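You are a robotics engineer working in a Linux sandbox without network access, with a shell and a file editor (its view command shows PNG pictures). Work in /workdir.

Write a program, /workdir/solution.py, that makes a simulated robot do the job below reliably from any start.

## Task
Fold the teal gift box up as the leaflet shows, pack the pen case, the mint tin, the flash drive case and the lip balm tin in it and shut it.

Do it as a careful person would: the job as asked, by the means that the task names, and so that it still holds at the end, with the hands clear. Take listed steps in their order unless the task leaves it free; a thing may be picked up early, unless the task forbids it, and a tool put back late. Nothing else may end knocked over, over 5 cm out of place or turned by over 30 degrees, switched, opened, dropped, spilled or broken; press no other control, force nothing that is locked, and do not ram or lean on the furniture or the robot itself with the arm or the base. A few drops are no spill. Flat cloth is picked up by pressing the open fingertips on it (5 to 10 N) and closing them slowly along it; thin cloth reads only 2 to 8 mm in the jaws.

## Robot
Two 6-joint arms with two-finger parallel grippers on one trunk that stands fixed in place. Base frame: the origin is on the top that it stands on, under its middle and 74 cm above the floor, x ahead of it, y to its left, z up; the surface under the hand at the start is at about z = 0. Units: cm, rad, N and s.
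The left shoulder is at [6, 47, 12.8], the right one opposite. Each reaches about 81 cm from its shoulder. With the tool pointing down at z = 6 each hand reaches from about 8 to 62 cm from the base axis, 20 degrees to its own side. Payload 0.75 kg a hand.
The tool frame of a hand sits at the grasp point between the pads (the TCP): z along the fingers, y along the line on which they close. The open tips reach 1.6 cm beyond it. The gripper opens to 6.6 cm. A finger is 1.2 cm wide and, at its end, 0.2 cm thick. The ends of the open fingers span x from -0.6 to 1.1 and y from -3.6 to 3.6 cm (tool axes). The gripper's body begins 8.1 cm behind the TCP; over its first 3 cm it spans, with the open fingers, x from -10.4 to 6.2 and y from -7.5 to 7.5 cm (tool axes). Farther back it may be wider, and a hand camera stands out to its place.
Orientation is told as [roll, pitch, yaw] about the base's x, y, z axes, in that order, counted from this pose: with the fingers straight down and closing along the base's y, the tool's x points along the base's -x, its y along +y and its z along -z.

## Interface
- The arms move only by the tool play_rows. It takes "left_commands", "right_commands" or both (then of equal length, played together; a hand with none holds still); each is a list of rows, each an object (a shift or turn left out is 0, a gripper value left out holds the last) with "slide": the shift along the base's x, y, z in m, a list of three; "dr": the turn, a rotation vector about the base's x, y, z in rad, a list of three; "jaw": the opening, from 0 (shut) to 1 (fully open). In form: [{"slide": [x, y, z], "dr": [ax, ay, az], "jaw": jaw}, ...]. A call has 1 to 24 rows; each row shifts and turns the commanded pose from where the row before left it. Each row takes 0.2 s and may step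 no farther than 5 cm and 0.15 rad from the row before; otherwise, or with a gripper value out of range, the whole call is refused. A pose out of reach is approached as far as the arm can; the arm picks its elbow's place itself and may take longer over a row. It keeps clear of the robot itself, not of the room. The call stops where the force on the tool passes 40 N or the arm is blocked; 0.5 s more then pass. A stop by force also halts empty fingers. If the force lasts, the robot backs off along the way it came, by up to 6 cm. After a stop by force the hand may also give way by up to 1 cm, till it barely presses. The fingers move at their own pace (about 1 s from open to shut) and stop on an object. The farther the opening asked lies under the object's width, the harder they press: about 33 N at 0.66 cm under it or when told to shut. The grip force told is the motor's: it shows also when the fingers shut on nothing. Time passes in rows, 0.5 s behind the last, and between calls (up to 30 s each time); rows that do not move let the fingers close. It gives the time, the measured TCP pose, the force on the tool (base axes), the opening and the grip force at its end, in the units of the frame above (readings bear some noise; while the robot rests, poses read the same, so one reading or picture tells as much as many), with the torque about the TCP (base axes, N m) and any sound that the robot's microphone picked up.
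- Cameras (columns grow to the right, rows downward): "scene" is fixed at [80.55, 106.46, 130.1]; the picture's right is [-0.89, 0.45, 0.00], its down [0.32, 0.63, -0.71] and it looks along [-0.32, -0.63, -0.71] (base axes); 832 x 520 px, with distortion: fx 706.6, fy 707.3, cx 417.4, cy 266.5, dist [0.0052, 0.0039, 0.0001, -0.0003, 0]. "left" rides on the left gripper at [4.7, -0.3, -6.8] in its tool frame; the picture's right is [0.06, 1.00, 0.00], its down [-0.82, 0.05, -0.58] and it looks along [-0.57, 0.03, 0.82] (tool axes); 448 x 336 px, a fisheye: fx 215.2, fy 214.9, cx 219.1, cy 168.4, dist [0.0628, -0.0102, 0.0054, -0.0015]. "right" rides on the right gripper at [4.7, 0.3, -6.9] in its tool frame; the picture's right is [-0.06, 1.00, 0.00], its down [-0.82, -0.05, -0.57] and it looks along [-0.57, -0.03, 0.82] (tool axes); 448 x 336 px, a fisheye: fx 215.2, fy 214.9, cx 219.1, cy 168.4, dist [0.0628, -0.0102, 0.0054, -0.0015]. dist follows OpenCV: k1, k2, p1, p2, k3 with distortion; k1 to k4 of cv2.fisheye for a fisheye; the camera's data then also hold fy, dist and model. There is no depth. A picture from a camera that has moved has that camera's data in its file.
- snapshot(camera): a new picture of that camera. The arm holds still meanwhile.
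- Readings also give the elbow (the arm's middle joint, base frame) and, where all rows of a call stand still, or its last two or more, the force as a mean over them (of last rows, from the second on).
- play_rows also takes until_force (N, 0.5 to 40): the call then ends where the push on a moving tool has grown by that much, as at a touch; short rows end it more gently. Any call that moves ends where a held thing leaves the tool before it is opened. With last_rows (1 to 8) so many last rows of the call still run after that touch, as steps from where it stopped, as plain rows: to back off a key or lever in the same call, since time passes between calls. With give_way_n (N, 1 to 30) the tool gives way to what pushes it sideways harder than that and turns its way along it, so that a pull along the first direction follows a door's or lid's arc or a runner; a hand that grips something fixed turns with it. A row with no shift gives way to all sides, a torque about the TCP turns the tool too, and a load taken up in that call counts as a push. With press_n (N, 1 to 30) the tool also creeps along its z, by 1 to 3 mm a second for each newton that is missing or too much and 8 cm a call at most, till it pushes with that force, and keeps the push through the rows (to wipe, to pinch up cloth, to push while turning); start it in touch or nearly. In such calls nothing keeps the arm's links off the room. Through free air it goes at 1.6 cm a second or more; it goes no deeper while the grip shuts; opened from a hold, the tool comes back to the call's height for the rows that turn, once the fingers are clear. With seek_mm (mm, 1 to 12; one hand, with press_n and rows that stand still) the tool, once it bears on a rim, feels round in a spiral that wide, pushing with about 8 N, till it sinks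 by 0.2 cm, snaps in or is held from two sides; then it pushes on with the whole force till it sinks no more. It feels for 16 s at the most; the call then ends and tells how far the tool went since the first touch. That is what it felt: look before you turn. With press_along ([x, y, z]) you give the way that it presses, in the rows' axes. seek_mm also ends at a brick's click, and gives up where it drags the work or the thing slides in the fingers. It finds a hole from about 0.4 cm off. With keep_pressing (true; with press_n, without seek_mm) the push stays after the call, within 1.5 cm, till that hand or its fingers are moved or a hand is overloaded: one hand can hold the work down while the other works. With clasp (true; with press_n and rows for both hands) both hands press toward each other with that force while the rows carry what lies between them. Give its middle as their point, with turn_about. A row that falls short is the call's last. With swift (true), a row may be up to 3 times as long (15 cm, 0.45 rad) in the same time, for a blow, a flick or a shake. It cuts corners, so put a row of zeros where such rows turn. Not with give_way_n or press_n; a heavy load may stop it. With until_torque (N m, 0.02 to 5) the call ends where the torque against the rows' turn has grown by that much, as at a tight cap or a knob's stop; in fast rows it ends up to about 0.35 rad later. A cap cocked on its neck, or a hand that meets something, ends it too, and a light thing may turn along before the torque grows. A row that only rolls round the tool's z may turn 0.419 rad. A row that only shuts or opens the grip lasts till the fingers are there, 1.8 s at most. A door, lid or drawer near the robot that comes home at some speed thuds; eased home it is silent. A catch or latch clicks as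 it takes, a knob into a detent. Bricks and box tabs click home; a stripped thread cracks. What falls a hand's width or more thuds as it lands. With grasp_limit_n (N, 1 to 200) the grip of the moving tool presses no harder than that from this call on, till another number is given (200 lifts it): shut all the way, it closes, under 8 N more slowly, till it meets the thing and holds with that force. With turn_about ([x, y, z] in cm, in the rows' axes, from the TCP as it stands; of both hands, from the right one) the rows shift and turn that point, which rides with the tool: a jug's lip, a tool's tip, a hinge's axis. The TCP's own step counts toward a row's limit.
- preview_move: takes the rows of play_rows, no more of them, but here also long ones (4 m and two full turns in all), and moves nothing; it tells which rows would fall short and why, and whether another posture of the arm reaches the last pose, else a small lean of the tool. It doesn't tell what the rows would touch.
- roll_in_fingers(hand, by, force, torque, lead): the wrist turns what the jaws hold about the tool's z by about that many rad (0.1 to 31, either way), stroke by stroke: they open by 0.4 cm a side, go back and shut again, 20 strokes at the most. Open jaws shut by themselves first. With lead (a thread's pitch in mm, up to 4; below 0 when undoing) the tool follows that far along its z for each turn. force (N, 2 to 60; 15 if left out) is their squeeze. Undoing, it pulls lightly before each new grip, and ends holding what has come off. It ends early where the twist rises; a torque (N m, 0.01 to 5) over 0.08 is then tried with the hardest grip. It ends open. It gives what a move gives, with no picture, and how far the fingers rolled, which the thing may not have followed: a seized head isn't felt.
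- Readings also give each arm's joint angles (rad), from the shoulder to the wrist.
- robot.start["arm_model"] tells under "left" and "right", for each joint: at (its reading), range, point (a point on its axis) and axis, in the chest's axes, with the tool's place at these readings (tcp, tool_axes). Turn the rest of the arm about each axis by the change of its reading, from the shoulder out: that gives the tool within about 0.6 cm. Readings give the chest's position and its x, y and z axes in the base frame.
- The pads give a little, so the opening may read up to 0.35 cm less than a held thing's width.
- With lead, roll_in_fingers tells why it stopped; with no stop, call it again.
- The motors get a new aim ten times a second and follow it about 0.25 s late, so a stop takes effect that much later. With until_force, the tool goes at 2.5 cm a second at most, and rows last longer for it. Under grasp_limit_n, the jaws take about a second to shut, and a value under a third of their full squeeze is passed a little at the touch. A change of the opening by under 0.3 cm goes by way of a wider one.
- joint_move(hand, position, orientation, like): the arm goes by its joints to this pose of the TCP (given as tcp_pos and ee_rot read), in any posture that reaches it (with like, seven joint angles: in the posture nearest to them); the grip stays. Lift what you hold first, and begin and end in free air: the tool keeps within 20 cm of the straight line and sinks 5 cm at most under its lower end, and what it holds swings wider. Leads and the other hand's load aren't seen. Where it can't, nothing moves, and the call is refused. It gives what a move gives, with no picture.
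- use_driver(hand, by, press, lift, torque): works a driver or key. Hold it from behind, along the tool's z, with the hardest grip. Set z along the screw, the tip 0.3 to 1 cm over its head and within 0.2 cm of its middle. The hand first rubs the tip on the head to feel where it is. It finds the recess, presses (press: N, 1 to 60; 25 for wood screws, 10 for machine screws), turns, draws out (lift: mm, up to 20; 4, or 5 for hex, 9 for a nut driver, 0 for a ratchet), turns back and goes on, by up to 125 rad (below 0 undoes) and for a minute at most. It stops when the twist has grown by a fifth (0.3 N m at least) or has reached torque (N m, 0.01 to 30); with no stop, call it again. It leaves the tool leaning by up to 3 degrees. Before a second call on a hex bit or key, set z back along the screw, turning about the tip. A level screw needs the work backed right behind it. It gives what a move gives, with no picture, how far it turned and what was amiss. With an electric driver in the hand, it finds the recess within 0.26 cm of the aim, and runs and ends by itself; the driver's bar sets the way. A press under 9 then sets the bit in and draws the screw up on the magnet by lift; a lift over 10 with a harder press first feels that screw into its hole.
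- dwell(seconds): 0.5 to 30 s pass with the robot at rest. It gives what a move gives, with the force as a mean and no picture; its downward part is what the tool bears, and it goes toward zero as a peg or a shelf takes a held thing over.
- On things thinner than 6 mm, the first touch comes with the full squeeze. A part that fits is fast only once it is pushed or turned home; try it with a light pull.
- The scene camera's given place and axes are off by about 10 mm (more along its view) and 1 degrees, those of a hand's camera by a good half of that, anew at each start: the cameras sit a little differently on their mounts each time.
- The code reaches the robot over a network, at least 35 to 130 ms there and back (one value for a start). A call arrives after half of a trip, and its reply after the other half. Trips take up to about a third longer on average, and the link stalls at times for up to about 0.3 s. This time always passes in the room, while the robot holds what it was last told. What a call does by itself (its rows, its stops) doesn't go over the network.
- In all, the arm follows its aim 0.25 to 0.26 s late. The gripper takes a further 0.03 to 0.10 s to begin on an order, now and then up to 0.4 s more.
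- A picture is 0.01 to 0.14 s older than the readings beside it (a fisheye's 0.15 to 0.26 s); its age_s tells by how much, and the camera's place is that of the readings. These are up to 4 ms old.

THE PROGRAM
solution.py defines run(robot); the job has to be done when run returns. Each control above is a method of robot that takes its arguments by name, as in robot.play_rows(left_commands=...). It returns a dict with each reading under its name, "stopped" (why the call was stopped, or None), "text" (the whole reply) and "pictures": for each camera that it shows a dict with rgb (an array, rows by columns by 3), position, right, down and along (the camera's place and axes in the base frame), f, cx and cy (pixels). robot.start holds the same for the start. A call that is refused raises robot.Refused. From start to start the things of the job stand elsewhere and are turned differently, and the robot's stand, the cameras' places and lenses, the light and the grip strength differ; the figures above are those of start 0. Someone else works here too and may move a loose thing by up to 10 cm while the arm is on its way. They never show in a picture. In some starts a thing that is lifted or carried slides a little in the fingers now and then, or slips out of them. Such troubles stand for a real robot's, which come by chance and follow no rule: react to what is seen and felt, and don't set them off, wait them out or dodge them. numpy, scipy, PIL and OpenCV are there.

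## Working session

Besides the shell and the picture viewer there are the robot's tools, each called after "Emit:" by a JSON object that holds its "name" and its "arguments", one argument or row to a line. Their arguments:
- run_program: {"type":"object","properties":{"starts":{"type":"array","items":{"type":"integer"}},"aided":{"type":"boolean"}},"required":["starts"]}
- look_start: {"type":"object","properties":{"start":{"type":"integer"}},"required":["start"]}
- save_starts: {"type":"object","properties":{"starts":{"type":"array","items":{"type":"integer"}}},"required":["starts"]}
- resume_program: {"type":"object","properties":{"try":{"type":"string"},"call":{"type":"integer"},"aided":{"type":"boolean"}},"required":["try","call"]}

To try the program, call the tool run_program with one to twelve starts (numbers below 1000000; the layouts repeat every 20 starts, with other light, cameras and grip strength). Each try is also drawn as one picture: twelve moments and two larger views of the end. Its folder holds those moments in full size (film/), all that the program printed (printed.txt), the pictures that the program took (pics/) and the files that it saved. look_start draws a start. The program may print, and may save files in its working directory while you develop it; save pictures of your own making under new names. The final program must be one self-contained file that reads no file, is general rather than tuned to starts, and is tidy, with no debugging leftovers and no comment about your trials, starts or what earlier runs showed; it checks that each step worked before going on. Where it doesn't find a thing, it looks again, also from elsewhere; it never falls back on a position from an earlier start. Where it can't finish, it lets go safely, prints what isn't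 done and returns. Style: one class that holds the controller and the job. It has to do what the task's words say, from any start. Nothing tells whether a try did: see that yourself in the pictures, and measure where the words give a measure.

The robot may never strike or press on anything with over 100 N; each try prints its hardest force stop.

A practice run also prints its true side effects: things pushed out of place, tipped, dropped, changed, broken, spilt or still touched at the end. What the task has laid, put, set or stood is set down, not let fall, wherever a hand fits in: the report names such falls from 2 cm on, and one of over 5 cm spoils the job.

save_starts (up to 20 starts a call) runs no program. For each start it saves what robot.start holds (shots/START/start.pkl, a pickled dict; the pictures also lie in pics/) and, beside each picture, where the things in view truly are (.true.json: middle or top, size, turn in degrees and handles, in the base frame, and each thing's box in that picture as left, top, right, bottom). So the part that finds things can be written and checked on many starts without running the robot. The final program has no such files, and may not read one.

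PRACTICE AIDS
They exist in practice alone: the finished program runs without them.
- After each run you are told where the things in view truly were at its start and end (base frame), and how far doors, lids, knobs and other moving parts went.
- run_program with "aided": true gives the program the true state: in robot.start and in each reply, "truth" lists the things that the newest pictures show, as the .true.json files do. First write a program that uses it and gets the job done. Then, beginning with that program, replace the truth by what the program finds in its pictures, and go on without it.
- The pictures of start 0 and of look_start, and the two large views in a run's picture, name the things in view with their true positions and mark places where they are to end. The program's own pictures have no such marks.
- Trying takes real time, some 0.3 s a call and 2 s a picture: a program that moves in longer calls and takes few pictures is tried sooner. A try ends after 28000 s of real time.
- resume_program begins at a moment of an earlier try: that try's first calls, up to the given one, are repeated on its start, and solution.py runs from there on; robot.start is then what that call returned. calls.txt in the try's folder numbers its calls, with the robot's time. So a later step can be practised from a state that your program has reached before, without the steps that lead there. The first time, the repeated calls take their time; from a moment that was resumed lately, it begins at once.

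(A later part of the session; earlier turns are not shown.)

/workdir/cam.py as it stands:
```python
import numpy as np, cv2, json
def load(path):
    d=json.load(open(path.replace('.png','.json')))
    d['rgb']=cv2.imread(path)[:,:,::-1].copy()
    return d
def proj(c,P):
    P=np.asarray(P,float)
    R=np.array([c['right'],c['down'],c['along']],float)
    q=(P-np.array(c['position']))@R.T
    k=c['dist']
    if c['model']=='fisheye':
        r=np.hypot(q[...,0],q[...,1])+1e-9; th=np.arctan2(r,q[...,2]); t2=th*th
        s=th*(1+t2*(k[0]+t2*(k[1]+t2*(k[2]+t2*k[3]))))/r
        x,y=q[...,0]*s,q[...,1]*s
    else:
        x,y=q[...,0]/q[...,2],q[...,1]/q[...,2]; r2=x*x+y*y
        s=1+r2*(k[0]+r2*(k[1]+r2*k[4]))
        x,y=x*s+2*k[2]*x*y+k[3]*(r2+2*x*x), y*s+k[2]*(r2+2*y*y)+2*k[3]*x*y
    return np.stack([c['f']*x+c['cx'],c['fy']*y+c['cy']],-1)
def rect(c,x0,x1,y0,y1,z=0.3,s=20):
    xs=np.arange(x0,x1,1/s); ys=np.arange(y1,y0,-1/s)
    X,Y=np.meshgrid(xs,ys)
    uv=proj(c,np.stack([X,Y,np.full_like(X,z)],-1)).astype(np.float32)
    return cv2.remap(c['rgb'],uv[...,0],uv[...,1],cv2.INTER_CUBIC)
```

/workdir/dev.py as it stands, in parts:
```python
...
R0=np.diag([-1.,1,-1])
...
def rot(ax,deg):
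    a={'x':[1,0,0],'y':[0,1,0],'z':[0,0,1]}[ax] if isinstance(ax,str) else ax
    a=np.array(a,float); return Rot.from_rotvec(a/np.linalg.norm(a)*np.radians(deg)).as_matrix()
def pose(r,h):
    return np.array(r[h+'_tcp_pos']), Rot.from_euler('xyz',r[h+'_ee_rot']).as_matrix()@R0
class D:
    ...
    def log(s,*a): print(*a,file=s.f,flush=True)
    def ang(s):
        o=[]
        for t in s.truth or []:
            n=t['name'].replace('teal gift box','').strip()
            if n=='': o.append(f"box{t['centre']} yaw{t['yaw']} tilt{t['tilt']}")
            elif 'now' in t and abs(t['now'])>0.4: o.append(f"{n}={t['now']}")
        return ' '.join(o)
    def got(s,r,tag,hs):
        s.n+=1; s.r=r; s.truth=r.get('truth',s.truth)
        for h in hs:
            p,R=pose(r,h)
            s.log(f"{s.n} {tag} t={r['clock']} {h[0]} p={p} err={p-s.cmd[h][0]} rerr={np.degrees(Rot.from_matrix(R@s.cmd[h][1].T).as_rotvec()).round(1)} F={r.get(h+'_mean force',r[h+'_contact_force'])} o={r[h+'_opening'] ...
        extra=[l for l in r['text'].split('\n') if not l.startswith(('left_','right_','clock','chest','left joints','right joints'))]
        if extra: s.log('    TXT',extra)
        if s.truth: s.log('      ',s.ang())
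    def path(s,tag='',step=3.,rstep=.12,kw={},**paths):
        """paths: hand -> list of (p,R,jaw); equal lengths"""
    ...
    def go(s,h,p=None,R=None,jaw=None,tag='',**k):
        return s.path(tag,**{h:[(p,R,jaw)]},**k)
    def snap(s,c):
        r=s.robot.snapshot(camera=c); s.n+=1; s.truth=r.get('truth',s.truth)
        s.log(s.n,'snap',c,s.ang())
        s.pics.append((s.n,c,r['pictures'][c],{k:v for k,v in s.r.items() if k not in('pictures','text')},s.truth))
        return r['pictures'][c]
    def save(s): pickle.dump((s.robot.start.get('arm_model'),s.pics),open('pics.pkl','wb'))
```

```bash
cd /workdir; grep -v "^      " runs/003*/log.txt | cut -c1-190
```

```text
1  t=1.6 r p=[ 30.19 -17.33   8.63] err=[ 0.19 -0.33  0.63] rerr=[ 0.3 -0.2  0. ] F=[2.1, 2.1, 1.8] o=0.0 g=17.7 
2 still t=2.4 r p=[ 30.15 -17.34   8.51] err=[ 0.15 -0.34  0.51] rerr=[ 0.3 -0.2  0.1] F=[2.03, 1.77, 1.96] o=0.0 g=17.9 
3 still t=3.1 r p=[ 30.14 -17.34   8.5 ] err=[ 0.14 -0.34  0.5 ] rerr=[ 0.3 -0.2  0.1] F=[1.98, 1.63, 1.76] o=0.0 g=17.7 
4 still t=3.9 r p=[ 30.13 -17.35   8.48] err=[ 0.13 -0.35  0.48] rerr=[ 0.2 -0.2  0.1] F=[1.65, 1.54, 1.78] o=0.0 g=17.3 
5 z4 t=4.9 r p=[ 30.2  -17.21   4.79] err=[ 0.2  -0.21  0.79] rerr=[ 0.7 -0.6  0. ] F=[1.0, 0.6, 2.3] o=0.0 g=17.7 
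6 z3 t=5.7 r p=[ 30.13 -17.24   3.75] err=[ 0.13 -0.24  0.75] rerr=[ 0.7 -0.6  0.1] F=[1.1, 0.2, 2.6] o=0.0 g=17.4 
7 z2.5 t=6.5 r p=[ 30.11 -17.2    3.26] err=[ 0.11 -0.2   0.76] rerr=[ 0.7 -0.6  0.1] F=[1.1, 0.3, 2.8] o=0.0 g=18.0 
8 z2 t=7.2 r p=[ 30.06 -17.19   2.8 ] err=[ 0.06 -0.19  0.8 ] rerr=[ 0.7 -0.6  0.1] F=[1.5, 0.5, 2.5] o=0.0 g=17.1 
9 z1.5 t=8.0 r p=[ 30.1  -17.17   2.19] err=[ 0.1  -0.17  0.69] rerr=[ 0.7 -0.6  0.1] F=[0.2, 0.7, 2.4] o=0.0 g=17.4 
10 z1 t=8.8 r p=[ 30.12 -17.14   1.98] err=[ 0.12 -0.14  0.98] rerr=[ 0.8 -0.6  0.1] F=[-0.6, -1.6, 11.0] o=0.0 g=17.4 
11 z0.5 t=9.6 r p=[ 30.11 -17.14   1.97] err=[ 0.11 -0.14  1.47] rerr=[ 1.  -0.8  0.1] F=[-2.7, -5.2, 24.5] o=0.0 g=18.3 
12 z0 t=10.4 r p=[ 30.16 -17.08   1.97] err=[ 0.16 -0.08  1.97] rerr=[ 1.3 -1.   0.1] F=[-6.1, -8.7, 33.4] o=0.0 g=17.7 
13 z-0.5 t=11.3 r p=[ 30.26 -16.96   2.01] err=[0.26 0.04 2.51] rerr=[ 1.7 -1.4  0.1] F=[0.0, 0.8, 0.7] o=0.0 g=0.1 STOP stopped in row 1 (right hand): the force on the tool passed its limit
    TXT ['stops so far: 1, the hardest at 47 N', 'stopped in row 1 (right hand): the force on the tool passed its limit at 47 N (the readings are from after the stop); the commanded pose is 
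14 z-1 t=12.5 r p=[ 30.48 -16.66   2.01] err=[0.48 0.34 3.01] rerr=[ 1.3 -1.5  0. ] F=[0.5, -0.5, 3.4] o=0.06 g=0.9 STOP stopped in row 2 (right hand): the force on the tool passed its limit
    TXT ['stops so far: 2, the hardest at 47 N', 'stopped in row 2 (right hand): the force on the tool passed its limit at 43 N (the readings are from after the stop); the commanded pose is 
15 still t=13.3 r p=[ 30.48 -16.67   2.01] err=[ 0.   -0.01  0.  ] rerr=[0. 0. 0.] F=[-0.08, -0.54, 1.48] o=0.04 g=0.0 
    TXT ['stops so far: 2, the hardest at 47 N']
16 still t=14.1 r p=[ 30.48 -16.67   2.02] err=[ 0.   -0.01  0.01] rerr=[0. 0. 0.] F=[-0.45, -0.1, 0.69] o=0.03 g=0.6 
    TXT ['stops so far: 2, the hardest at 47 N']
17 z0 t=14.9 r p=[ 30.46 -16.69   1.99] err=[0.46 0.31 1.99] rerr=[ 1.3 -1.1 -0. ] F=[-5.3, -7.7, 34.1] o=0.07 g=1.7 
    TXT ['stops so far: 2, the hardest at 47 N']
18 z1 t=15.7 r p=[ 30.46 -16.7    2.01] err=[0.46 0.3  1.01] rerr=[ 1.4 -1.1 -0. ] F=[2.6, -1.2, 11.3] o=0.06 g=1.4 
    TXT ['stops so far: 2, the hardest at 47 N']
19 z2 t=16.4 r p=[ 30.09 -17.1    2.02] err=[ 0.09 -0.1   0.02] rerr=[0.1 0.  0. ] F=[1.2, 0.1, 1.7] o=0.0 g=0.0 
    TXT ['stops so far: 2, the hardest at 47 N']
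20 z3 t=17.2 r p=[ 29.8  -17.43   2.17] err=[-0.2  -0.43 -0.83] rerr=[-1.2  1.  -0.1] F=[-0.9, -0.6, -3.9] o=0.0 g=0.0 
    TXT ['stops so far: 2, the hardest at 47 N']
21 z4 t=18.0 r p=[ 29.76 -17.43   3.04] err=[-0.24 -0.43 -0.96] rerr=[-1.3  1.1 -0.1] F=[-0.1, 0.0, -3.7] o=0.0 g=0.0 
    TXT ['stops so far: 2, the hardest at 47 N']
22 y0.2 t=18.8 r p=[ 29.87 -17.23   3.25] err=[-0.13 -0.43 -0.75] rerr=[-1.1  0.9  0.1] F=[-0.1, -1.6, -2.5] o=0.0 g=0.0 
    TXT ['stops so far: 2, the hardest at 47 N']
23 y0.4 t=19.6 r p=[ 29.9  -16.97   3.42] err=[-0.1  -0.37 -0.58] rerr=[-0.8  0.7  0. ] F=[-2.0, -1.6, -1.9] o=0.0 g=0.1 
    TXT ['stops so far: 2, the hardest at 47 N']
24 y0.6 t=20.3 r p=[ 29.96 -16.66   3.65] err=[-0.04 -0.26 -0.35] rerr=[-0.6  0.5  0.1] F=[-1.4, -2.2, -1.7] o=0.0 g=0.0 
    TXT ['stops so far: 2, the hardest at 47 N']
25 y0.8 t=21.1 r p=[ 30.03 -16.53   3.78] err=[ 0.03 -0.33 -0.22] rerr=[-0.4  0.4  0. ] F=[-2.2, -2.7, -1.3] o=0.0 g=0.0 
    TXT ['stops so far: 2, the hardest at 47 N']
26 y1 t=21.9 r p=[ 30.05 -16.35   3.9 ] err=[ 0.05 -0.35 -0.1 ] rerr=[-0.2  0.3  0. ] F=[-2.4, -3.8, -0.4] o=0.0 g=0.0 
    TXT ['stops so far: 2, the hardest at 47 N']
27 y1.5 t=22.7 r p=[ 30.02 -15.74   4.19] err=[ 0.02 -0.24  0.19] rerr=[0.2 0.  0. ] F=[-2.9, -5.4, -0.2] o=0.0 g=0.0 
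    TXT ['stops so far: 2, the hardest at 47 N']
28 y1 t=23.4 r p=[ 30.02 -15.73   4.18] err=[0.02 0.27 0.18] rerr=[0.2 0.  0. ] F=[1.0, 2.5, 0.1] o=0.0 g=0.0 
    TXT ['stops so far: 2, the hardest at 47 N']
29 y0.8 t=24.2 r p=[ 30.06 -16.02   4.02] err=[0.06 0.18 0.02] rerr=[-0.1  0.2 -0. ] F=[2.1, 3.6, 1.2] o=0.0 g=0.0 
    TXT ['stops so far: 2, the hardest at 47 N']
30 y0.6 t=25.0 r p=[ 30.01 -16.29   3.82] err=[ 0.01  0.11 -0.18] rerr=[-0.4  0.5 -0. ] F=[1.8, 4.5, 1.7] o=0.0 g=0.1 
    TXT ['stops so far: 2, the hardest at 47 N']
31 y0.4 t=25.8 r p=[ 29.97 -16.57   3.6 ] err=[-0.03  0.03 -0.4 ] rerr=[-0.6  0.6  0.1] F=[3.7, 5.2, -0.3] o=0.0 g=0.0 
    TXT ['stops so far: 2, the hardest at 47 N']
32 y0.2 t=26.6 r p=[ 29.93 -16.87   3.43] err=[-0.07 -0.07 -0.57] rerr=[-0.9  0.9  0.1] F=[3.9, 6.1, -1.1] o=0.0 g=0.1 
    TXT ['stops so far: 2, the hardest at 47 N']
33 y0 t=27.4 r p=[ 29.97 -17.06   3.35] err=[-0.03 -0.06 -0.65] rerr=[-1.   0.9  0. ] F=[4.1, 6.5, -0.8] o=0.0 g=0.1 
    TXT ['stops so far: 2, the hardest at 47 N']
34 y-0.5 t=28.1 r p=[ 29.85 -17.54   3.44] err=[-0.15 -0.04 -0.56] rerr=[-1.   0.9  0. ] F=[3.8, 4.8, -1.1] o=0.0 g=0.0 
    TXT ['stops so far: 2, the hardest at 47 N']
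35 x0.3 t=28.9 r p=[ 30.02 -17.65   3.43] err=[-0.28 -0.15 -0.57] rerr=[-0.9  0.9  0. ] F=[1.8, 2.3, -1.4] o=0.0 g=0.1 
    TXT ['stops so far: 2, the hardest at 47 N']
36 x0.6 t=29.7 r p=[ 30.24 -17.77   3.46] err=[-0.36 -0.27 -0.54] rerr=[-0.9  0.8  0. ] F=[-1.4, -0.9, -1.9] o=0.0 g=0.0 
    TXT ['stops so far: 2, the hardest at 47 N']
37 x1 t=30.5 r p=[ 30.7  -17.6    3.76] err=[-0.3  -0.1  -0.24] rerr=[-0.4  0.4  0.1] F=[-2.1, -2.1, -3.2] o=0.0 g=0.1 
    TXT ['stops so far: 2, the hardest at 47 N']
38 x1.5 t=31.2 r p=[ 31.21 -17.6    4.04] err=[-0.29 -0.1   0.04] rerr=[-0.   0.1  0.1] F=[-3.3, -4.3, -0.5] o=0.0 g=0.1 
    TXT ['stops so far: 2, the hardest at 47 N']
39 x1 t=32.0 r p=[ 31.13 -17.5    4.06] err=[0.13 0.   0.06] rerr=[-0.   0.1  0.1] F=[1.6, 1.5, 0.3] o=0.0 g=0.1 
    TXT ['stops so far: 2, the hardest at 47 N']
40 x0.6 t=32.8 r p=[ 30.63 -17.59   3.79] err=[ 0.03 -0.09 -0.21] rerr=[-0.4  0.6  0.1] F=[3.8, 2.7, 0.6] o=0.0 g=0.0 
    TXT ['stops so far: 2, the hardest at 47 N']
41 x0.3 t=33.6 r p=[ 30.31 -17.71   3.56] err=[ 0.01 -0.21 -0.44] rerr=[-0.7  0.8 -0. ] F=[3.9, 4.1, -0.6] o=0.0 g=0.0 
    TXT ['stops so far: 2, the hardest at 47 N']
42 x0 t=34.4 r p=[ 30.06 -17.6    3.49] err=[ 0.06 -0.1  -0.51] rerr=[-0.8  0.9 -0. ] F=[4.8, 4.4, -1.1] o=0.0 g=0.1 
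    TXT ['stops so far: 2, the hardest at 47 N']
43 x-0.5 t=35.1 r p=[ 29.48 -17.59   3.41] err=[-0.02 -0.09 -0.59] rerr=[-0.9  1.  -0. ] F=[4.6, 4.4, -1.8] o=0.0 g=0.0 
    TXT ['stops so far: 2, the hardest at 47 N']
44 until t=38.0 r p=[ 29.86 -17.07   2.02] err=[-0.14 -0.07  3.02] rerr=[ 0.6 -0.2  0. ] F=[-0.6, -0.4, 1.7] o=0.0 g=0.2 STOP stopped in row 11 (right hand): the force on the tool changed by
    TXT ['stops so far: 2, the hardest at 47 N', "stopped in row 11 (right hand): the force on the tool changed by as much as was asked; the commanded pose now lies on the row's line, as far
45 still t=38.8 r p=[ 29.86 -17.07   2.03] err=[0.   0.   0.01] rerr=[0. 0. 0.] F=[-0.5, -0.88, 0.23] o=0.0 g=0.0 
    TXT ['stops so far: 2, the hardest at 47 N']
46 up3 t=39.5 r p=[ 29.63 -17.41   3.98] err=[-0.23 -0.34 -1.04] rerr=[-1.2  0.9 -0.1] F=[-0.8, -0.6, -3.4] o=0.0 g=0.1 
    TXT ['stops so far: 2, the hardest at 47 N']
47  t=40.8 r p=[ 29.81 -17.11   7.32] err=[-0.19 -0.11 -0.68] rerr=[-1.   0.9  0.2] F=[-1.4, -1.8, -2.9] o=6.53 g=0.1 
    TXT ['stops so far: 2, the hardest at 47 N']
48  t=42.6 r p=[ 35.96 -13.9   12.09] err=[-0.04  0.1   0.09] rerr=[-0.  -0.4 -0.2] F=[-7.1, -5.1, -2.1] o=6.53 g=0.0 
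    TXT ['stops so far: 2, the hardest at 47 N']
49  t=43.4 r p=[ 35.99 -13.86  12.06] err=[-0.01  0.14  0.06] rerr=[-0.  -0.3 -0.1] F=[-7.29, -5.9, -1.64] o=6.53 g=0.0 
    TXT ['stops so far: 2, the hardest at 47 N']
50 snap right box[29.9, -17.0, 0.2] yaw90.0 tilt0
51  t=46.9 r p=[ 30.07 -25.     7.58] err=[ 0.07  0.   -0.42] rerr=[-0.8  2.2 -1.1] F=[4.6, 3.9, -0.8] o=6.53 g=0.0 
    TXT ['stops so far: 2, the hardest at 47 N']
52  t=47.6 r p=[ 30.03 -25.05   7.54] err=[ 0.03 -0.05 -0.46] rerr=[-0.9  2.1 -1. ] F=[4.35, 4.99, -0.2] o=6.53 g=0.1 
    TXT ['stops so far: 2, the hardest at 47 N']
53 snap right box[29.9, -17.0, 0.2] yaw90.0 tilt0
54  t=53.2 r p=[30.13 -7.3   6.78] err=[ 0.13 -2.3  -1.22] rerr=[-2.3  1.  19.7] F=[5.2, 6.0, -1.1] o=6.53 g=0.0 
    TXT ['stops so far: 2, the hardest at 47 N']
55  t=54.4 r p=[30.06 -5.24  6.76] err=[ 0.06 -0.24 -1.24] rerr=[-2.5  0.8 -0.2] F=[3.2, 3.9, -1.4] o=6.53 g=0.0 
    TXT ['stops so far: 2, the hardest at 47 N']
56  t=55.1 r p=[30.05 -5.21  6.78] err=[ 0.05 -0.21 -1.22] rerr=[-2.5  0.7 -0.4] F=[2.22, 2.54, -1.31] o=6.53 g=0.0 
    TXT ['stops so far: 2, the hardest at 47 N']
57 snap right box[29.9, -17.0, 0.2] yaw90.0 tilt0
58  t=58.6 r p=[ 20.31 -19.71   9.6 ] err=[ 0.31  0.29 -0.4 ] rerr=[-0.6  0.5 -1.4] F=[4.0, 5.0, -1.4] o=6.53 g=0.1 
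    TXT ['stops so far: 2, the hardest at 47 N']
59  t=59.4 r p=[ 20.28 -19.74   9.61] err=[ 0.28  0.26 -0.39] rerr=[-0.7  0.6 -1.2] F=[4.25, 4.31, -1.55] o=6.53 g=0.0 
    TXT ['stops so far: 2, the hardest at 47 N']
60 snap right box[29.9, -17.0, 0.2] yaw90.0 tilt0
61  t=60.8 r p=[ 12.27 -19.91   9.89] err=[ 0.27  0.09 -0.11] rerr=[-0.6  0.1 -0.4] F=[1.9, 4.7, 1.1] o=6.53 g=0.1 
    TXT ['stops so far: 2, the hardest at 47 N']
62  t=61.5 r p=[ 12.22 -19.89   9.9 ] err=[ 0.22  0.11 -0.1 ] rerr=[-0.6 -0.2 -0.4] F=[2.43, 4.72, -0.21] o=6.53 g=0.0 
    TXT ['stops so far: 2, the hardest at 47 N']
63 snap right box[29.9, -17.0, 0.2] yaw90.0 tilt0
64  t=63.6 r p=[ 29.75 -24.95   6.11] err=[-0.25  0.05  0.11] rerr=[-0.2 -0.2 -0.6] F=[-4.8, -1.0, -0.6] o=6.53 g=0.1 
    TXT ['stops so far: 2, the hardest at 47 N']
65  t=64.4 r p=[ 29.81 -24.96   6.11] err=[-0.19  0.04  0.11] rerr=[ 0.1  0.1 -0.6] F=[-5.12, -1.0, 0.42] o=6.53 g=0.0 
    TXT ['stops so far: 2, the hardest at 47 N']
66 snap right box[29.9, -17.0, 0.2] yaw90.0 tilt0
67  t=65.4 r p=[ 29.85 -24.98   6.13] err=[-0.15  0.02  0.13] rerr=[ 0.2  0.1 -0.5] F=[-4.39, -0.9, 0.5] o=4.94 g=0.1 
    TXT ['stops so far: 2, the hardest at 47 N']
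68 snap right box[29.9, -17.0, 0.2] yaw90.0 tilt0
69  t=66.5 r p=[ 29.87 -24.96   6.16] err=[-0.13  0.04  0.16] rerr=[ 0.1  0.1 -0.7] F=[-4.44, -0.5, 0.41] o=3.25 g=0.1 
    TXT ['stops so far: 2, the hardest at 47 N']
70 snap right box[29.9, -17.0, 0.2] yaw90.0 tilt0
71  t=67.7 r p=[ 29.92 -24.96   6.17] err=[-0.08  0.04  0.17] rerr=[ 0.1  0.1 -0.6] F=[-4.22, -0.44, 0.29] o=1.66 g=0.0 
    TXT ['stops so far: 2, the hardest at 47 N']
72 snap right box[29.9, -17.0, 0.2] yaw90.0 tilt0
73  t=68.8 r p=[ 29.96 -24.98   6.14] err=[-0.04  0.02  0.14] rerr=[ 0.2  0.2 -0.5] F=[-4.55, -1.04, 0.6] o=0.7 g=0.0 
    TXT ['stops so far: 2, the hardest at 47 N']
74 snap right box[29.9, -17.0, 0.2] yaw90.0 tilt0
75  t=69.8 r p=[ 29.95 -24.99   6.16] err=[-0.05  0.01  0.16] rerr=[ 0.2  0.2 -0.5] F=[-4.44, -1.01, 0.31] o=0.0 g=18.4 
    TXT ['stops so far: 2, the hardest at 47 N']
76 snap right box[29.9, -17.0, 0.2] yaw90.0 tilt0
```

```bash
cd /workdir; grep -h "TXT" runs/003*/log.txt | sort -u | cut -c1-700; cat > boxm.py <<'E'
import numpy as np, cv2
from scipy.spatial.transform import Rotation as Rot
from cam import proj
CARD=0.3
def _mirror(o): return [(u,-v) for u,v in o][::-1]
def _sym(half): return half+_mirror(half)
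# name: parent, pivot (u,v), axis (u,v), outline (counter-clockwise, flat blank)
PANELS={'base':(None,(0,0),(1,0),_sym([(7.15,9.65),(-7.15,9.65)])),
 'front':('base',(7.15,0),(0,-1),_sym([(11.85,9.65),(7.15,9.65)])),
 'top':('front',(11.85,0),(0,-1),_sym([(12.5,9.3),(11.85,9.3)])),
 'inner':('top',(12.5,0),(0,-1),_sym([(16.95,3.65),(17.25,3.8),(17.25,6.9),(16.95,7.05),(16.95,9.0),(12.5,9.25)])),
 'back':('base',(-7.15,0),(0,1),_sym([(-7.15,9.65),(-11.9,9.65)])),
 'lid':('back',(-11.9,0),(0,1),_sym([(-11.9,9.25),(-25.2,9.25)])),
 'flap':('lid',(-25.2,0),(0,1),_sym([(-25.2,8.6),(-29.0,7.5)]))}
for s,n in((1,'+'),(-1,'-')):
    m=(lambda o:o) if s>0 else _mirror
    PANELS['side'+n]=('base',(0,9.65*s),(s,0),m([(6.85,9.65),(6.85,14.35),(-6.95,14.35),(-6.95,9.65)]))
    PANELS['fear'+n]=('side'+n,(6.85,0),(0,-1),m([(12.75,9.95),(12.75,13.1),(10.8,14.15),(6.85,14.15),(6.85,9.95)]))
    PANELS['bear'+n]=('side'+n,(-6.95,0),(0,1),m([(-6.95,9.95),(-6.95,14.15),(-10.3,14.15),(-12.25,13.3),(-12.25,9.95)]))
    PANELS['wing'+n]=('lid',(0,9.25*s),(s,0),m([(-12.3,9.25),(-12.8,10.2),(-14.2,11.6),(-16.5,12.9),(-22.9,12.9),(-24.3,9.25)]))
SLOTS=[[(6.15,3.55),(6.15,7.15),(6.7,7.15),(6.7,3.55)]]; SLOTS.append(_mirror(SLOTS[0]))
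NAMES=list(PANELS)
def frames(ang):
    F={}
    for n,(par,pv,ax,_) in PANELS.items():
        if par is None: F[n]=(np.eye(3),np.zeros(3)); continue
        R=cv2.Rodrigues(np.array([*ax,0.])*np.radians(ang.get(n,0.)))[0]; p=np.array([*pv,CARD/2])
        Rp,tp=F[par]; F[n]=(Rp@R,Rp@(p-R@p)+tp)
    return F
def samples(step=.4):
    P,N,I=[],[],[]
    for i,(n,(par,pv,ax,o)) in enumerate(PANELS.items()):
        for ring in [o]+(SLOTS if n=='base' else []):
            ring=np.array(ring,float)
            for a,b in zip(ring,np.roll(ring,-1,0)):
                L=np.linalg.norm(b-a); k=int(L/step)
                if L<.9: continue
                d=(b-a)/L
                for t in (np.arange(k)+.5)/k:
                    P.append([*(a+t*(b-a)),CARD/2]); N.append([d[1],-d[0],0]); I.append(i)
    return np.array(P),np.array(N),np.array(I)
SP,SN,SI=samples()
def inside(o,q):
    o=np.array(o,float); a,b=o,np.roll(o,-1,0)
    x,y=q[:,0,None],q[:,1,None]
    c=((a[:,1]>y)!=(b[:,1]>y))&(x<(b[:,0]-a[:,0])*(y-a[:,1])/(b[:,1]-a[:,1]+1e-12)+a[:,0])
    return c.sum(1)%2==1
def hits(F,C,Q):
    """ray parameter of first panel hit on rays C->Q"""
    best=np.full(len(Q),np.inf)
    for n,(R,t) in F.items():
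        c=(C-t)@R; d=(Q-C)@R
        s=(CARD/2-c[2])/(d[:,2]+1e-12); q=c+s[:,None]*d
        ok=(s>0)&inside(PANELS[n][3],q)
        if n=='base':
            for sl in SLOTS: ok&=~inside(sl,q)
        best=np.where(ok&(s<best),s,best)
    return best
def draw(c,ang,Rb,tb,sc=2):
    im=cv2.resize(c['rgb'][:,:,::-1],None,fx=sc,fy=sc,interpolation=cv2.INTER_CUBIC); F=frames(ang)
    for i,n in enumerate(NAMES):
        R,t=F[n]; uv=proj(c,((SP[SI==i]+[0,0,.15])@R.T+t)@Rb.T+tb)
        for x,y in (uv+.5)*sc-.5:
            if abs(x)<1e4 and abs(y)<1e4: cv2.circle(im,(int(round(x)),int(round(y))),1,(0,0,255),-1)
    return im
def moved(c,x):
    R=cv2.Rodrigues(np.array(x[3:6],float))[0]; o=dict(c); o['position']=np.array(c['position'])+x[:3]
    for k in('right','down','along'): o[k]=R@np.array(c[k])
    return o
def bil(im,uv): return cv2.remap(im,uv[...,0].astype(np.float32),uv[...,1].astype(np.float32),cv2.INTER_LINEAR,borderValue=0)
def points(ang):
    F=frames(ang); R=np.array([F[n][0] for n in NAMES])[SI]; t=np.array([F[n][1] for n in NAMES])[SI]
    return F,np.einsum('nij,nj->ni',R,SP)+t,np.einsum('nij,nj->ni',R,SN),R[:,:,2]
def fit(c,ang,Rb,tb,reach=(30,20,12,8,5,3,3),ret=False):
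    f=cv2.GaussianBlur(c['rgb'].astype(np.float32),(0,0),.6)
    D=(f[...,1]+f[...,2])/2-f[...,0]; L=f.mean(2); T=D/(L+25)
    x=np.zeros(6); H,W=L.shape
    F,P,N,Wn=points(ang)
    for r in reach:
        cc=moved(c,x); C=(cc['position']-tb)@Rb
        V=P-C; E=np.cross(Wn,N); O=np.cross(E,V); O*=np.sign((O*N).sum(1))[:,None]; O/=np.linalg.norm(O,axis=1)[:,None]
        Q=P+Wn*np.sign((O*Wn).sum(1))[:,None]*CARD/2
        free=np.isinf(hits(F,C,Q+O*.35))
        Qw=Q@Rb.T+tb; uv=proj(cc,Qw); e=proj(cc,Qw+E@Rb.T*.05)-uv; o=proj(cc,Qw+O@Rb.T*.05)-uv
        n=np.stack([e[:,1],-e[:,0]],1); n*=np.sign((n*o).sum(1))[:,None]; n/=np.linalg.norm(n,axis=1)[:,None]+1e-9
        ok=free&(uv[:,0]>3)&(uv[:,0]<W-4)&(uv[:,1]>3)&(uv[:,1]<H-4)
        uv,n,Qw=uv[ok],n[ok],Qw[ok]; idx=np.nonzero(ok)[0]
        s=np.arange(-r-3,r+3.01,.5); G=uv[:,None]+n[:,None]*s[None,:,None]
        d,t,l=bil(D,G),bil(T,G),bil(L,G)
        g=(d[:,5:-7]-d[:,7:-5]); good=(t[:,:-12]>.2)&(t[:,12:]<.1)&(l[:,12:]>.7*l[:,:-12])
        sc=np.where(good,g,0)*np.exp(-.5*(s[6:-6]/r)**2); k=sc.argmax(1); ar=np.arange(len(k))
        v=(sc[ar,k]>4)&(k>0)&(k<g.shape[1]-1); k=np.clip(k,1,g.shape[1]-2)
        a,b,cq=g[ar,k-1],g[ar,k],g[ar,k+1]
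        off=s[6:-6][k]+.5*np.clip(.5*(a-cq)/np.minimum(a-2*b+cq,-1e-6),-1,1)
        tgt=((uv+n*off[:,None])*n).sum(1)[v]; n,Qw,idx=n[v],Qw[v],idx[v]
        res=lambda y:(proj(moved(c,y),Qw)*n).sum(1)-tgt
        for it in range(3):
            e=res(x); J=np.stack([(res(x+1e-4*np.eye(6)[i])-e)/1e-4 for i in range(6)],1)
            w=1/(1+(e/(r/5))**2)/(r/5)**2; Pr=np.diag([1/2.**2]*3+[1/.1**2]*3)*4
            x-=np.linalg.solve(J.T@(J*w[:,None])+Pr,J.T@(w*e)+Pr@x)
    e=res(x)
    if ret: return x,e,idx,Qw,n
    return x,len(e),np.median(abs(e))
E
cat > t1.py <<'E'
from boxm import *; import pickle,glob
from dev import pose
np.set_printoptions(precision=2,suppress=True,linewidth=200)
am,pics=pickle.load(open(glob.glob('runs/003*/pics.pkl')[0],'rb'))
ims=[]
for n,cn,c,r,tr in pics:
    tb=np.array([29.93,-16.97,0]); x,k,m=fit(c,{},np.eye(3),tb)
    p,R=pose(r,cn); dR=cv2.Rodrigues(x[3:])[0]
    print(n,'dpos',x[:3],'drot',np.degrees(x[3:]),'tool',np.degrees(x[3:]@R),k,round(m,2),'dTCP',x[:3]+(dR-np.eye(3))@(p-c['position']))
    ims.append(draw(moved(c,x),{},np.eye(3),tb))
cv2.imwrite('v/a.png',np.vstack([np.hstack([ims[0],ims[1]]),np.hstack([ims[3],ims[4]])]))
E
python3 t1.py
```

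```text
    TXT ['stops so far: 1, the hardest at 47 N', 'stopped in row 1 (right hand): the force on the tool passed its limit at 47 N (the readings are from after the stop); the commanded pose is now the measured one']
    TXT ['stops so far: 2, the hardest at 47 N', "stopped in row 11 (right hand): the force on the tool changed by as much as was asked; the commanded pose now lies on the row's line, as far along as the tool got"]
    TXT ['stops so far: 2, the hardest at 47 N', 'stopped in row 2 (right hand): the force on the tool passed its limit at 43 N (the readings are from after the stop); the commanded pose is now the measured one']
    TXT ['stops so far: 2, the hardest at 47 N']
50 dpos [ 0.86  0.47 -1.69] drot [-0.92 -1.57  0.4 ] tool [ 1.   -1.58  0.11] 171 0.15 dTCP [ 1.09  0.35 -1.66]
53 dpos [-0.24  1.59 -1.26] drot [-0.1  -1.57  1.  ] tool [ 1.82  0.11 -0.37] 218 0.32 dTCP [-0.06  1.58 -1.26]
57 dpos [-0.26 -0.83 -1.38] drot [-1.07 -1.44  0.83] tool [-1.13 -1.07 -1.21] 169 0.21 dTCP [-0.02 -0.99 -1.34]
60 dpos [ 0.74  0.39 -1.8 ] drot [-0.92 -2.48  0.93] tool [ 1.21 -2.51 -0.34] 112 0.22 dTCP [ 1.1   0.27 -1.76]
63 dpos [ 1.34  0.44 -1.37] drot [-0.19 -2.35  0.78] tool [ 0.3  -2.36 -0.71] 232 0.31 dTCP [ 1.65  0.46 -1.21]
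66 dpos [ 1.01  1.08 -1.07] drot [-1.17 -0.87  0.93] tool [ 1.53 -0.08 -0.8 ] 199 0.3 dTCP [ 1.02  0.98 -1.14]
68 dpos [ 1.    1.09 -1.06] drot [-1.2  -0.87  0.93] tool [ 1.56 -0.08 -0.79] 182 0.25 dTCP [ 1.01  0.99 -1.13]
70 dpos [ 0.97  1.07 -1.08] drot [-1.14 -0.95  1.01] tool [ 1.54 -0.08 -0.92] 140 0.2 dTCP [ 0.99  0.98 -1.15]
72 dpos [ 0.97  1.03 -1.14] drot [-1.05 -0.95  0.86] tool [ 1.41 -0.18 -0.85] 125 0.1 dTCP [ 1.    0.94 -1.19]
74 dpos [ 0.99  1.03 -1.14] drot [-1.06 -0.92  0.8 ] tool [ 1.41 -0.2  -0.77] 108 0.14 dTCP [ 1.02  0.94 -1.19]
76 dpos [ 0.95  1.01 -1.15] drot [-0.98 -0.95  0.63] tool [ 1.29 -0.33 -0.7 ] 91 0.14 dTCP [ 1.    0.92 -1.19]
```

View /workdir/v/a.png

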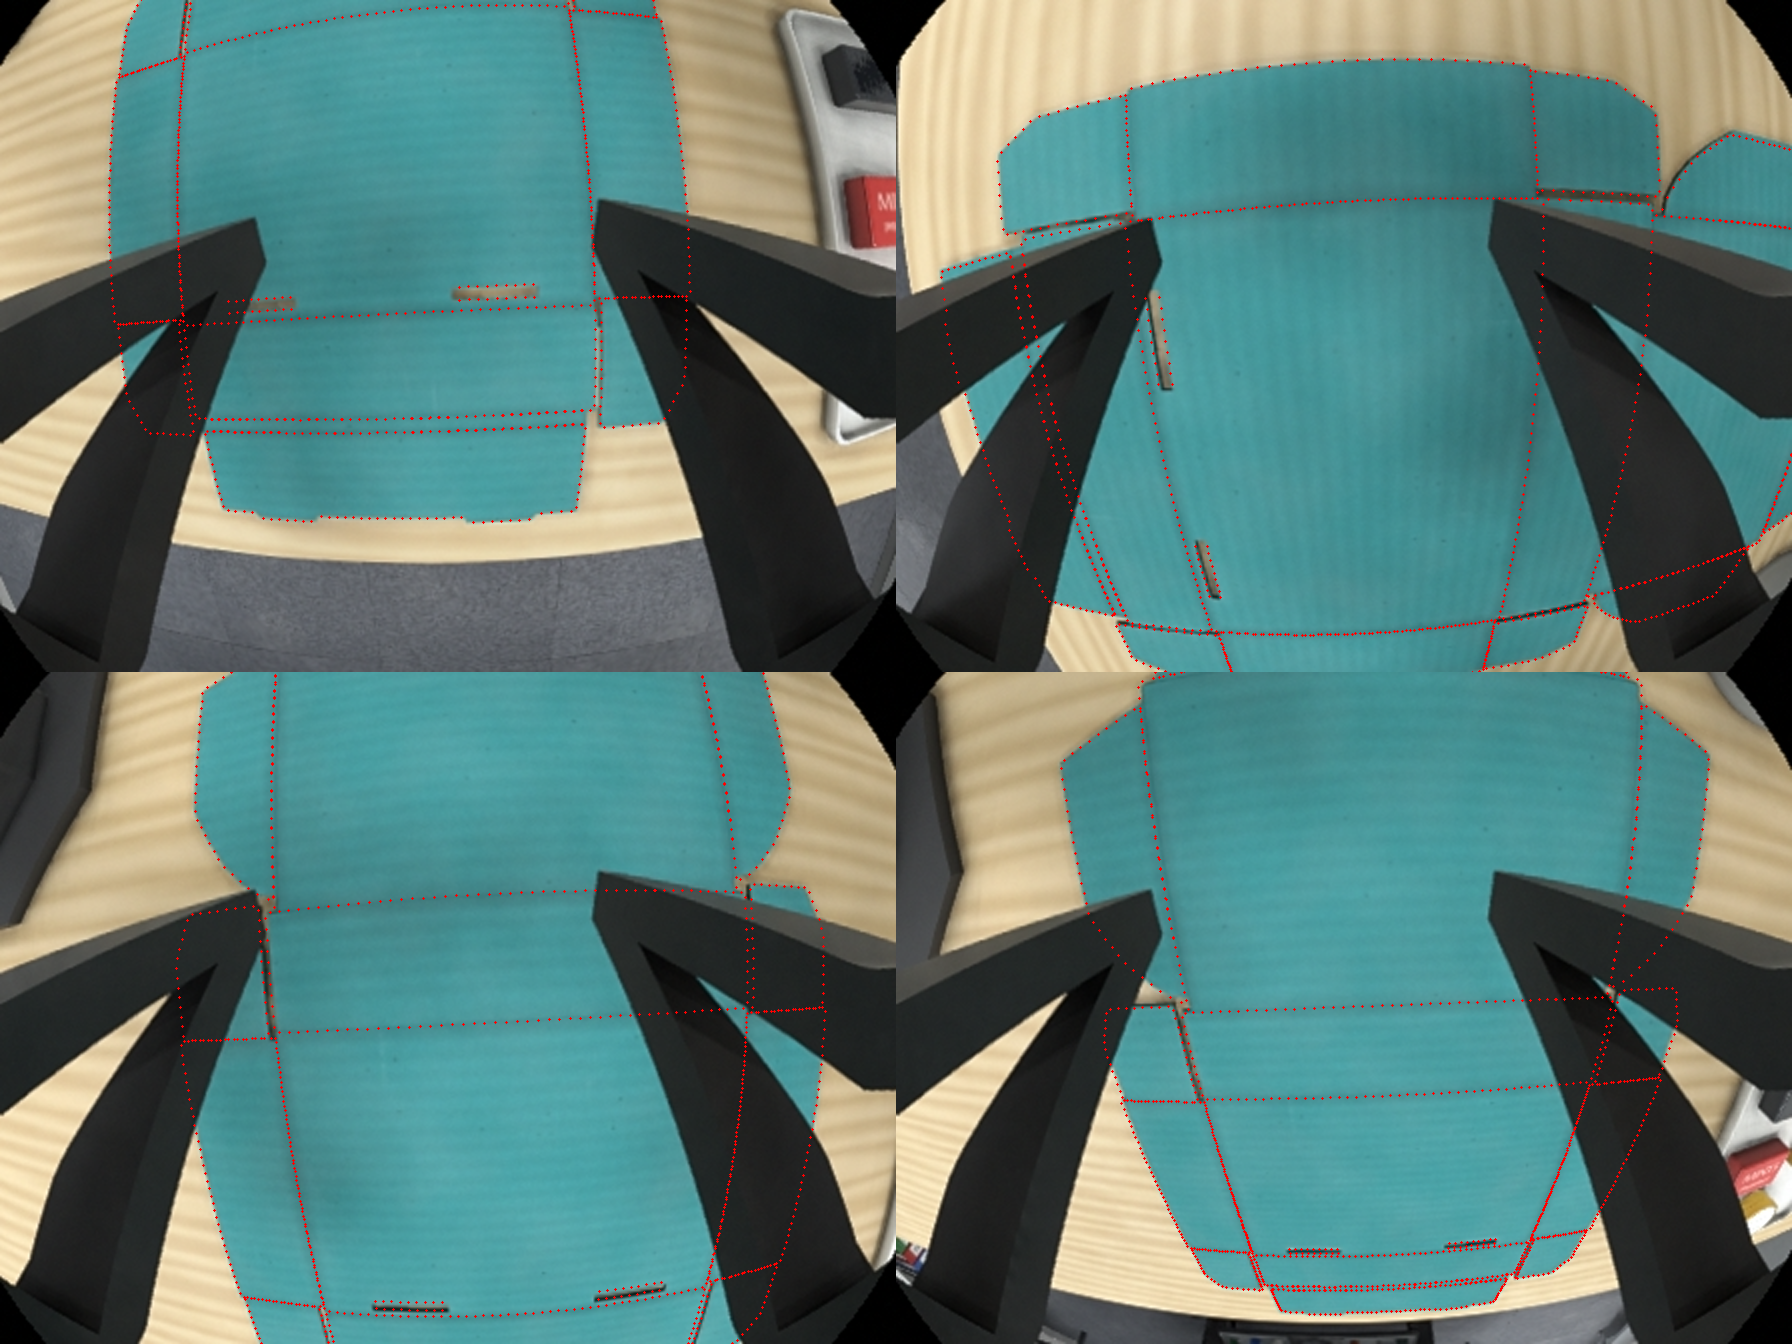

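```bash
cd /workdir; cat > t2.py <<'E'
from boxm import *; import pickle,glob
from dev import pose
np.set_printoptions(precision=2,suppress=True,linewidth=200)
ims=[]
for s in (0,2,3,5,11,13):
  st=pickle.load(open(f'shots/{s}/start.pkl','rb'))
  for h in('left','right'):
    c=st['pictures'][h]; p,R=pose(st,h)
    print(s,h,(c['position']-p)@R,c['right']@R,c['along']@R,c['f'],c['cx'],c['cy'],st[h+'_opening'])
    tips=np.array([[x,y,1.6] for x in(-.6,.6) for y in(-3.3,3.3)])@R.T+p
    im=cv2.resize(c['rgb'][:,:,::-1],None,fx=2,fy=2,interpolation=cv2.INTER_CUBIC)
    for x,y in (proj(c,tips)+.5)*2: cv2.circle(im,(int(x),int(y)),3,(0,0,255),-1)
    ims.append(im[170:370,150:750])
cv2.imwrite('v/a.png',np.vstack([np.hstack(ims[i:i+2]) for i in range(0,12,2)]))
E
python3 t2.py
```

```text
0 left [ 4.81 -0.25 -6.91] [0.06 1.   0.  ] [-0.57  0.03  0.82] 215.2 219.1 168.4 6.61
0 right [ 4.66  0.37 -6.89] [-0.06  1.    0.  ] [-0.57 -0.03  0.82] 215.2 219.1 168.4 6.58
2 left [ 4.65 -0.19 -6.94] [0.06 1.   0.  ] [-0.57  0.03  0.82] 215.2 219.1 168.4 6.58
2 right [ 4.57  0.3  -6.87] [-0.06  1.    0.  ] [-0.57 -0.03  0.82] 215.2 219.1 168.4 6.6
3 left [ 4.79 -0.34 -6.91] [0.06 1.   0.  ] [-0.57  0.03  0.82] 215.2 219.1 168.4 6.58
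3 right [ 4.78  0.36 -6.85] [-0.06  1.   -0.  ] [-0.57 -0.03  0.82] 215.2 219.1 168.4 6.61
5 left [ 4.79 -0.26 -6.95] [ 0.06  1.   -0.  ] [-0.57  0.03  0.82] 215.2 219.1 168.4 6.59
5 right [ 4.73  0.41 -6.84] [-0.06  1.    0.  ] [-0.57 -0.04  0.82] 215.2 219.1 168.4 6.59
11 left [ 4.64 -0.33 -6.91] [0.06 1.   0.  ] [-0.57  0.03  0.82] 215.2 219.1 168.4 6.58
11 right [ 4.85  0.18 -6.77] [-0.06  1.    0.  ] [-0.57 -0.03  0.82] 215.2 219.1 168.4 6.6
13 left [ 4.64 -0.19 -6.93] [ 0.06  1.   -0.  ] [-0.58  0.03  0.82] 215.2 219.1 168.4 6.62
13 right [ 4.57  0.25 -6.88] [-0.06  1.    0.  ] [-0.58 -0.04  0.82] 215.2 219.1 168.4 6.6
```

View /workdir/v/a.png

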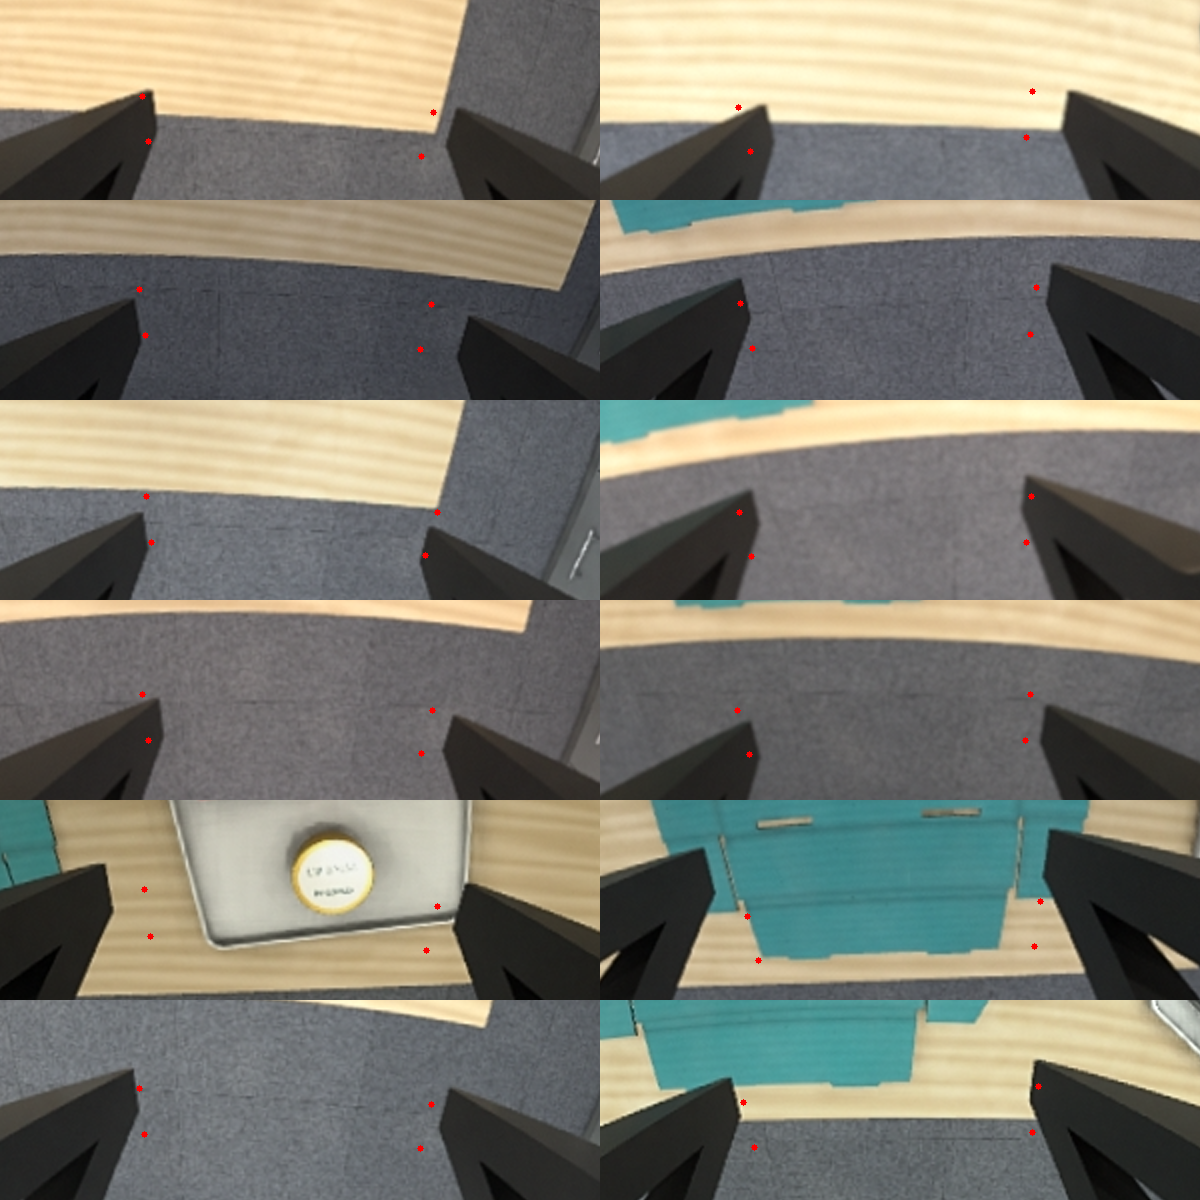

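```bash
cd /workdir; python3 - <<'E'
s=open('dev.py').read()
s=s.replace("s.n+=1; s.r=r; s.truth=r.get('truth',s.truth)\n        for h in hs:","s.n+=1; s.r=r; s.truth=r.get('truth',s.truth)\n        s.rec.append((tag,dict(s.cmd),{k:v for k,v in r.items() if k not in('pictures','text','truth')}))\n        for h in hs:")
s=s.replace("'right joints'))]","'right joints','stops so far','stopped in'))]")
s=s.replace("def save(s): pickle.dump((s.robot.start.get('arm_model'),s.pics),open('pics.pkl','wb'))","def save(s): pickle.dump((s.robot.start.get('arm_model'),s.pics),open('pics.pkl','wb')); pickle.dump(s.rec,open('rec.pkl','wb'))")
open('dev.py','w').write(s)
E
cat > solution.py <<'E'
import sys; sys.path.insert(0,'/workdir')
from dev import *
def tcp(tip,R,off=(0,0,1.6)): return np.array(tip,float)-R@np.array(off)
def run(robot):
    d=D(robot)
    bx,by=25,-12
    RL=rot('x',-30)@rot('z',-90)@R0
    RR=rot('x',45)@R0
    d.go('right',[bx,by-20,15],R0,jaw=1)
    d.go('left',tcp([bx,by+5,12],RL),RL,jaw=0)
    d.go('left',tcp([bx,by+5,2.5],RL),RL)
    d.go('left',tcp([bx,by+5,-2],RL),kw=dict(until_force=5),step=.3,tag='touch')
    d.go('left',d.cmd['left'][0]-[0,0,.6],tag='pin')
    off=(0.25,-3.35,1.6)
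    d.go('right',tcp([bx,by-16,3],RR,off),RR)
    d.snap('right')
    d.go('right',tcp([bx,by-16,-2],RR,off),kw=dict(until_force=4),step=.3,tag='touch')
    dz=(d.cmd['right'][0]-tcp([bx,by-16,0],RR,off))[2]; d.log('dz',dz)
    d.snap('right')
    for y in (-15,-14.3,-13.8): d.go('right',tcp([bx,by+y,dz-.1],RR,off),tag=f'y{y}',step=.3)
    d.snap('right')
    for a in (10,20,30,45,60):
        r=4.15; a_=np.radians(a)
        d.go('right',tcp([bx,by-9.65-r*np.cos(a_),dz+r*np.sin(a_)],RR,off),tag=f'a{a}',step=.3)
    d.snap('right'); d.snap('scene')
    d.go('right',d.cmd['right'][0]+[0,-4,0],tag='back',step=.5)
    for i in range(3): d.go('right',tag='still')
    d.snap('right'); d.snap('scene')
    d.save()
E
```

```text
(no output)
```

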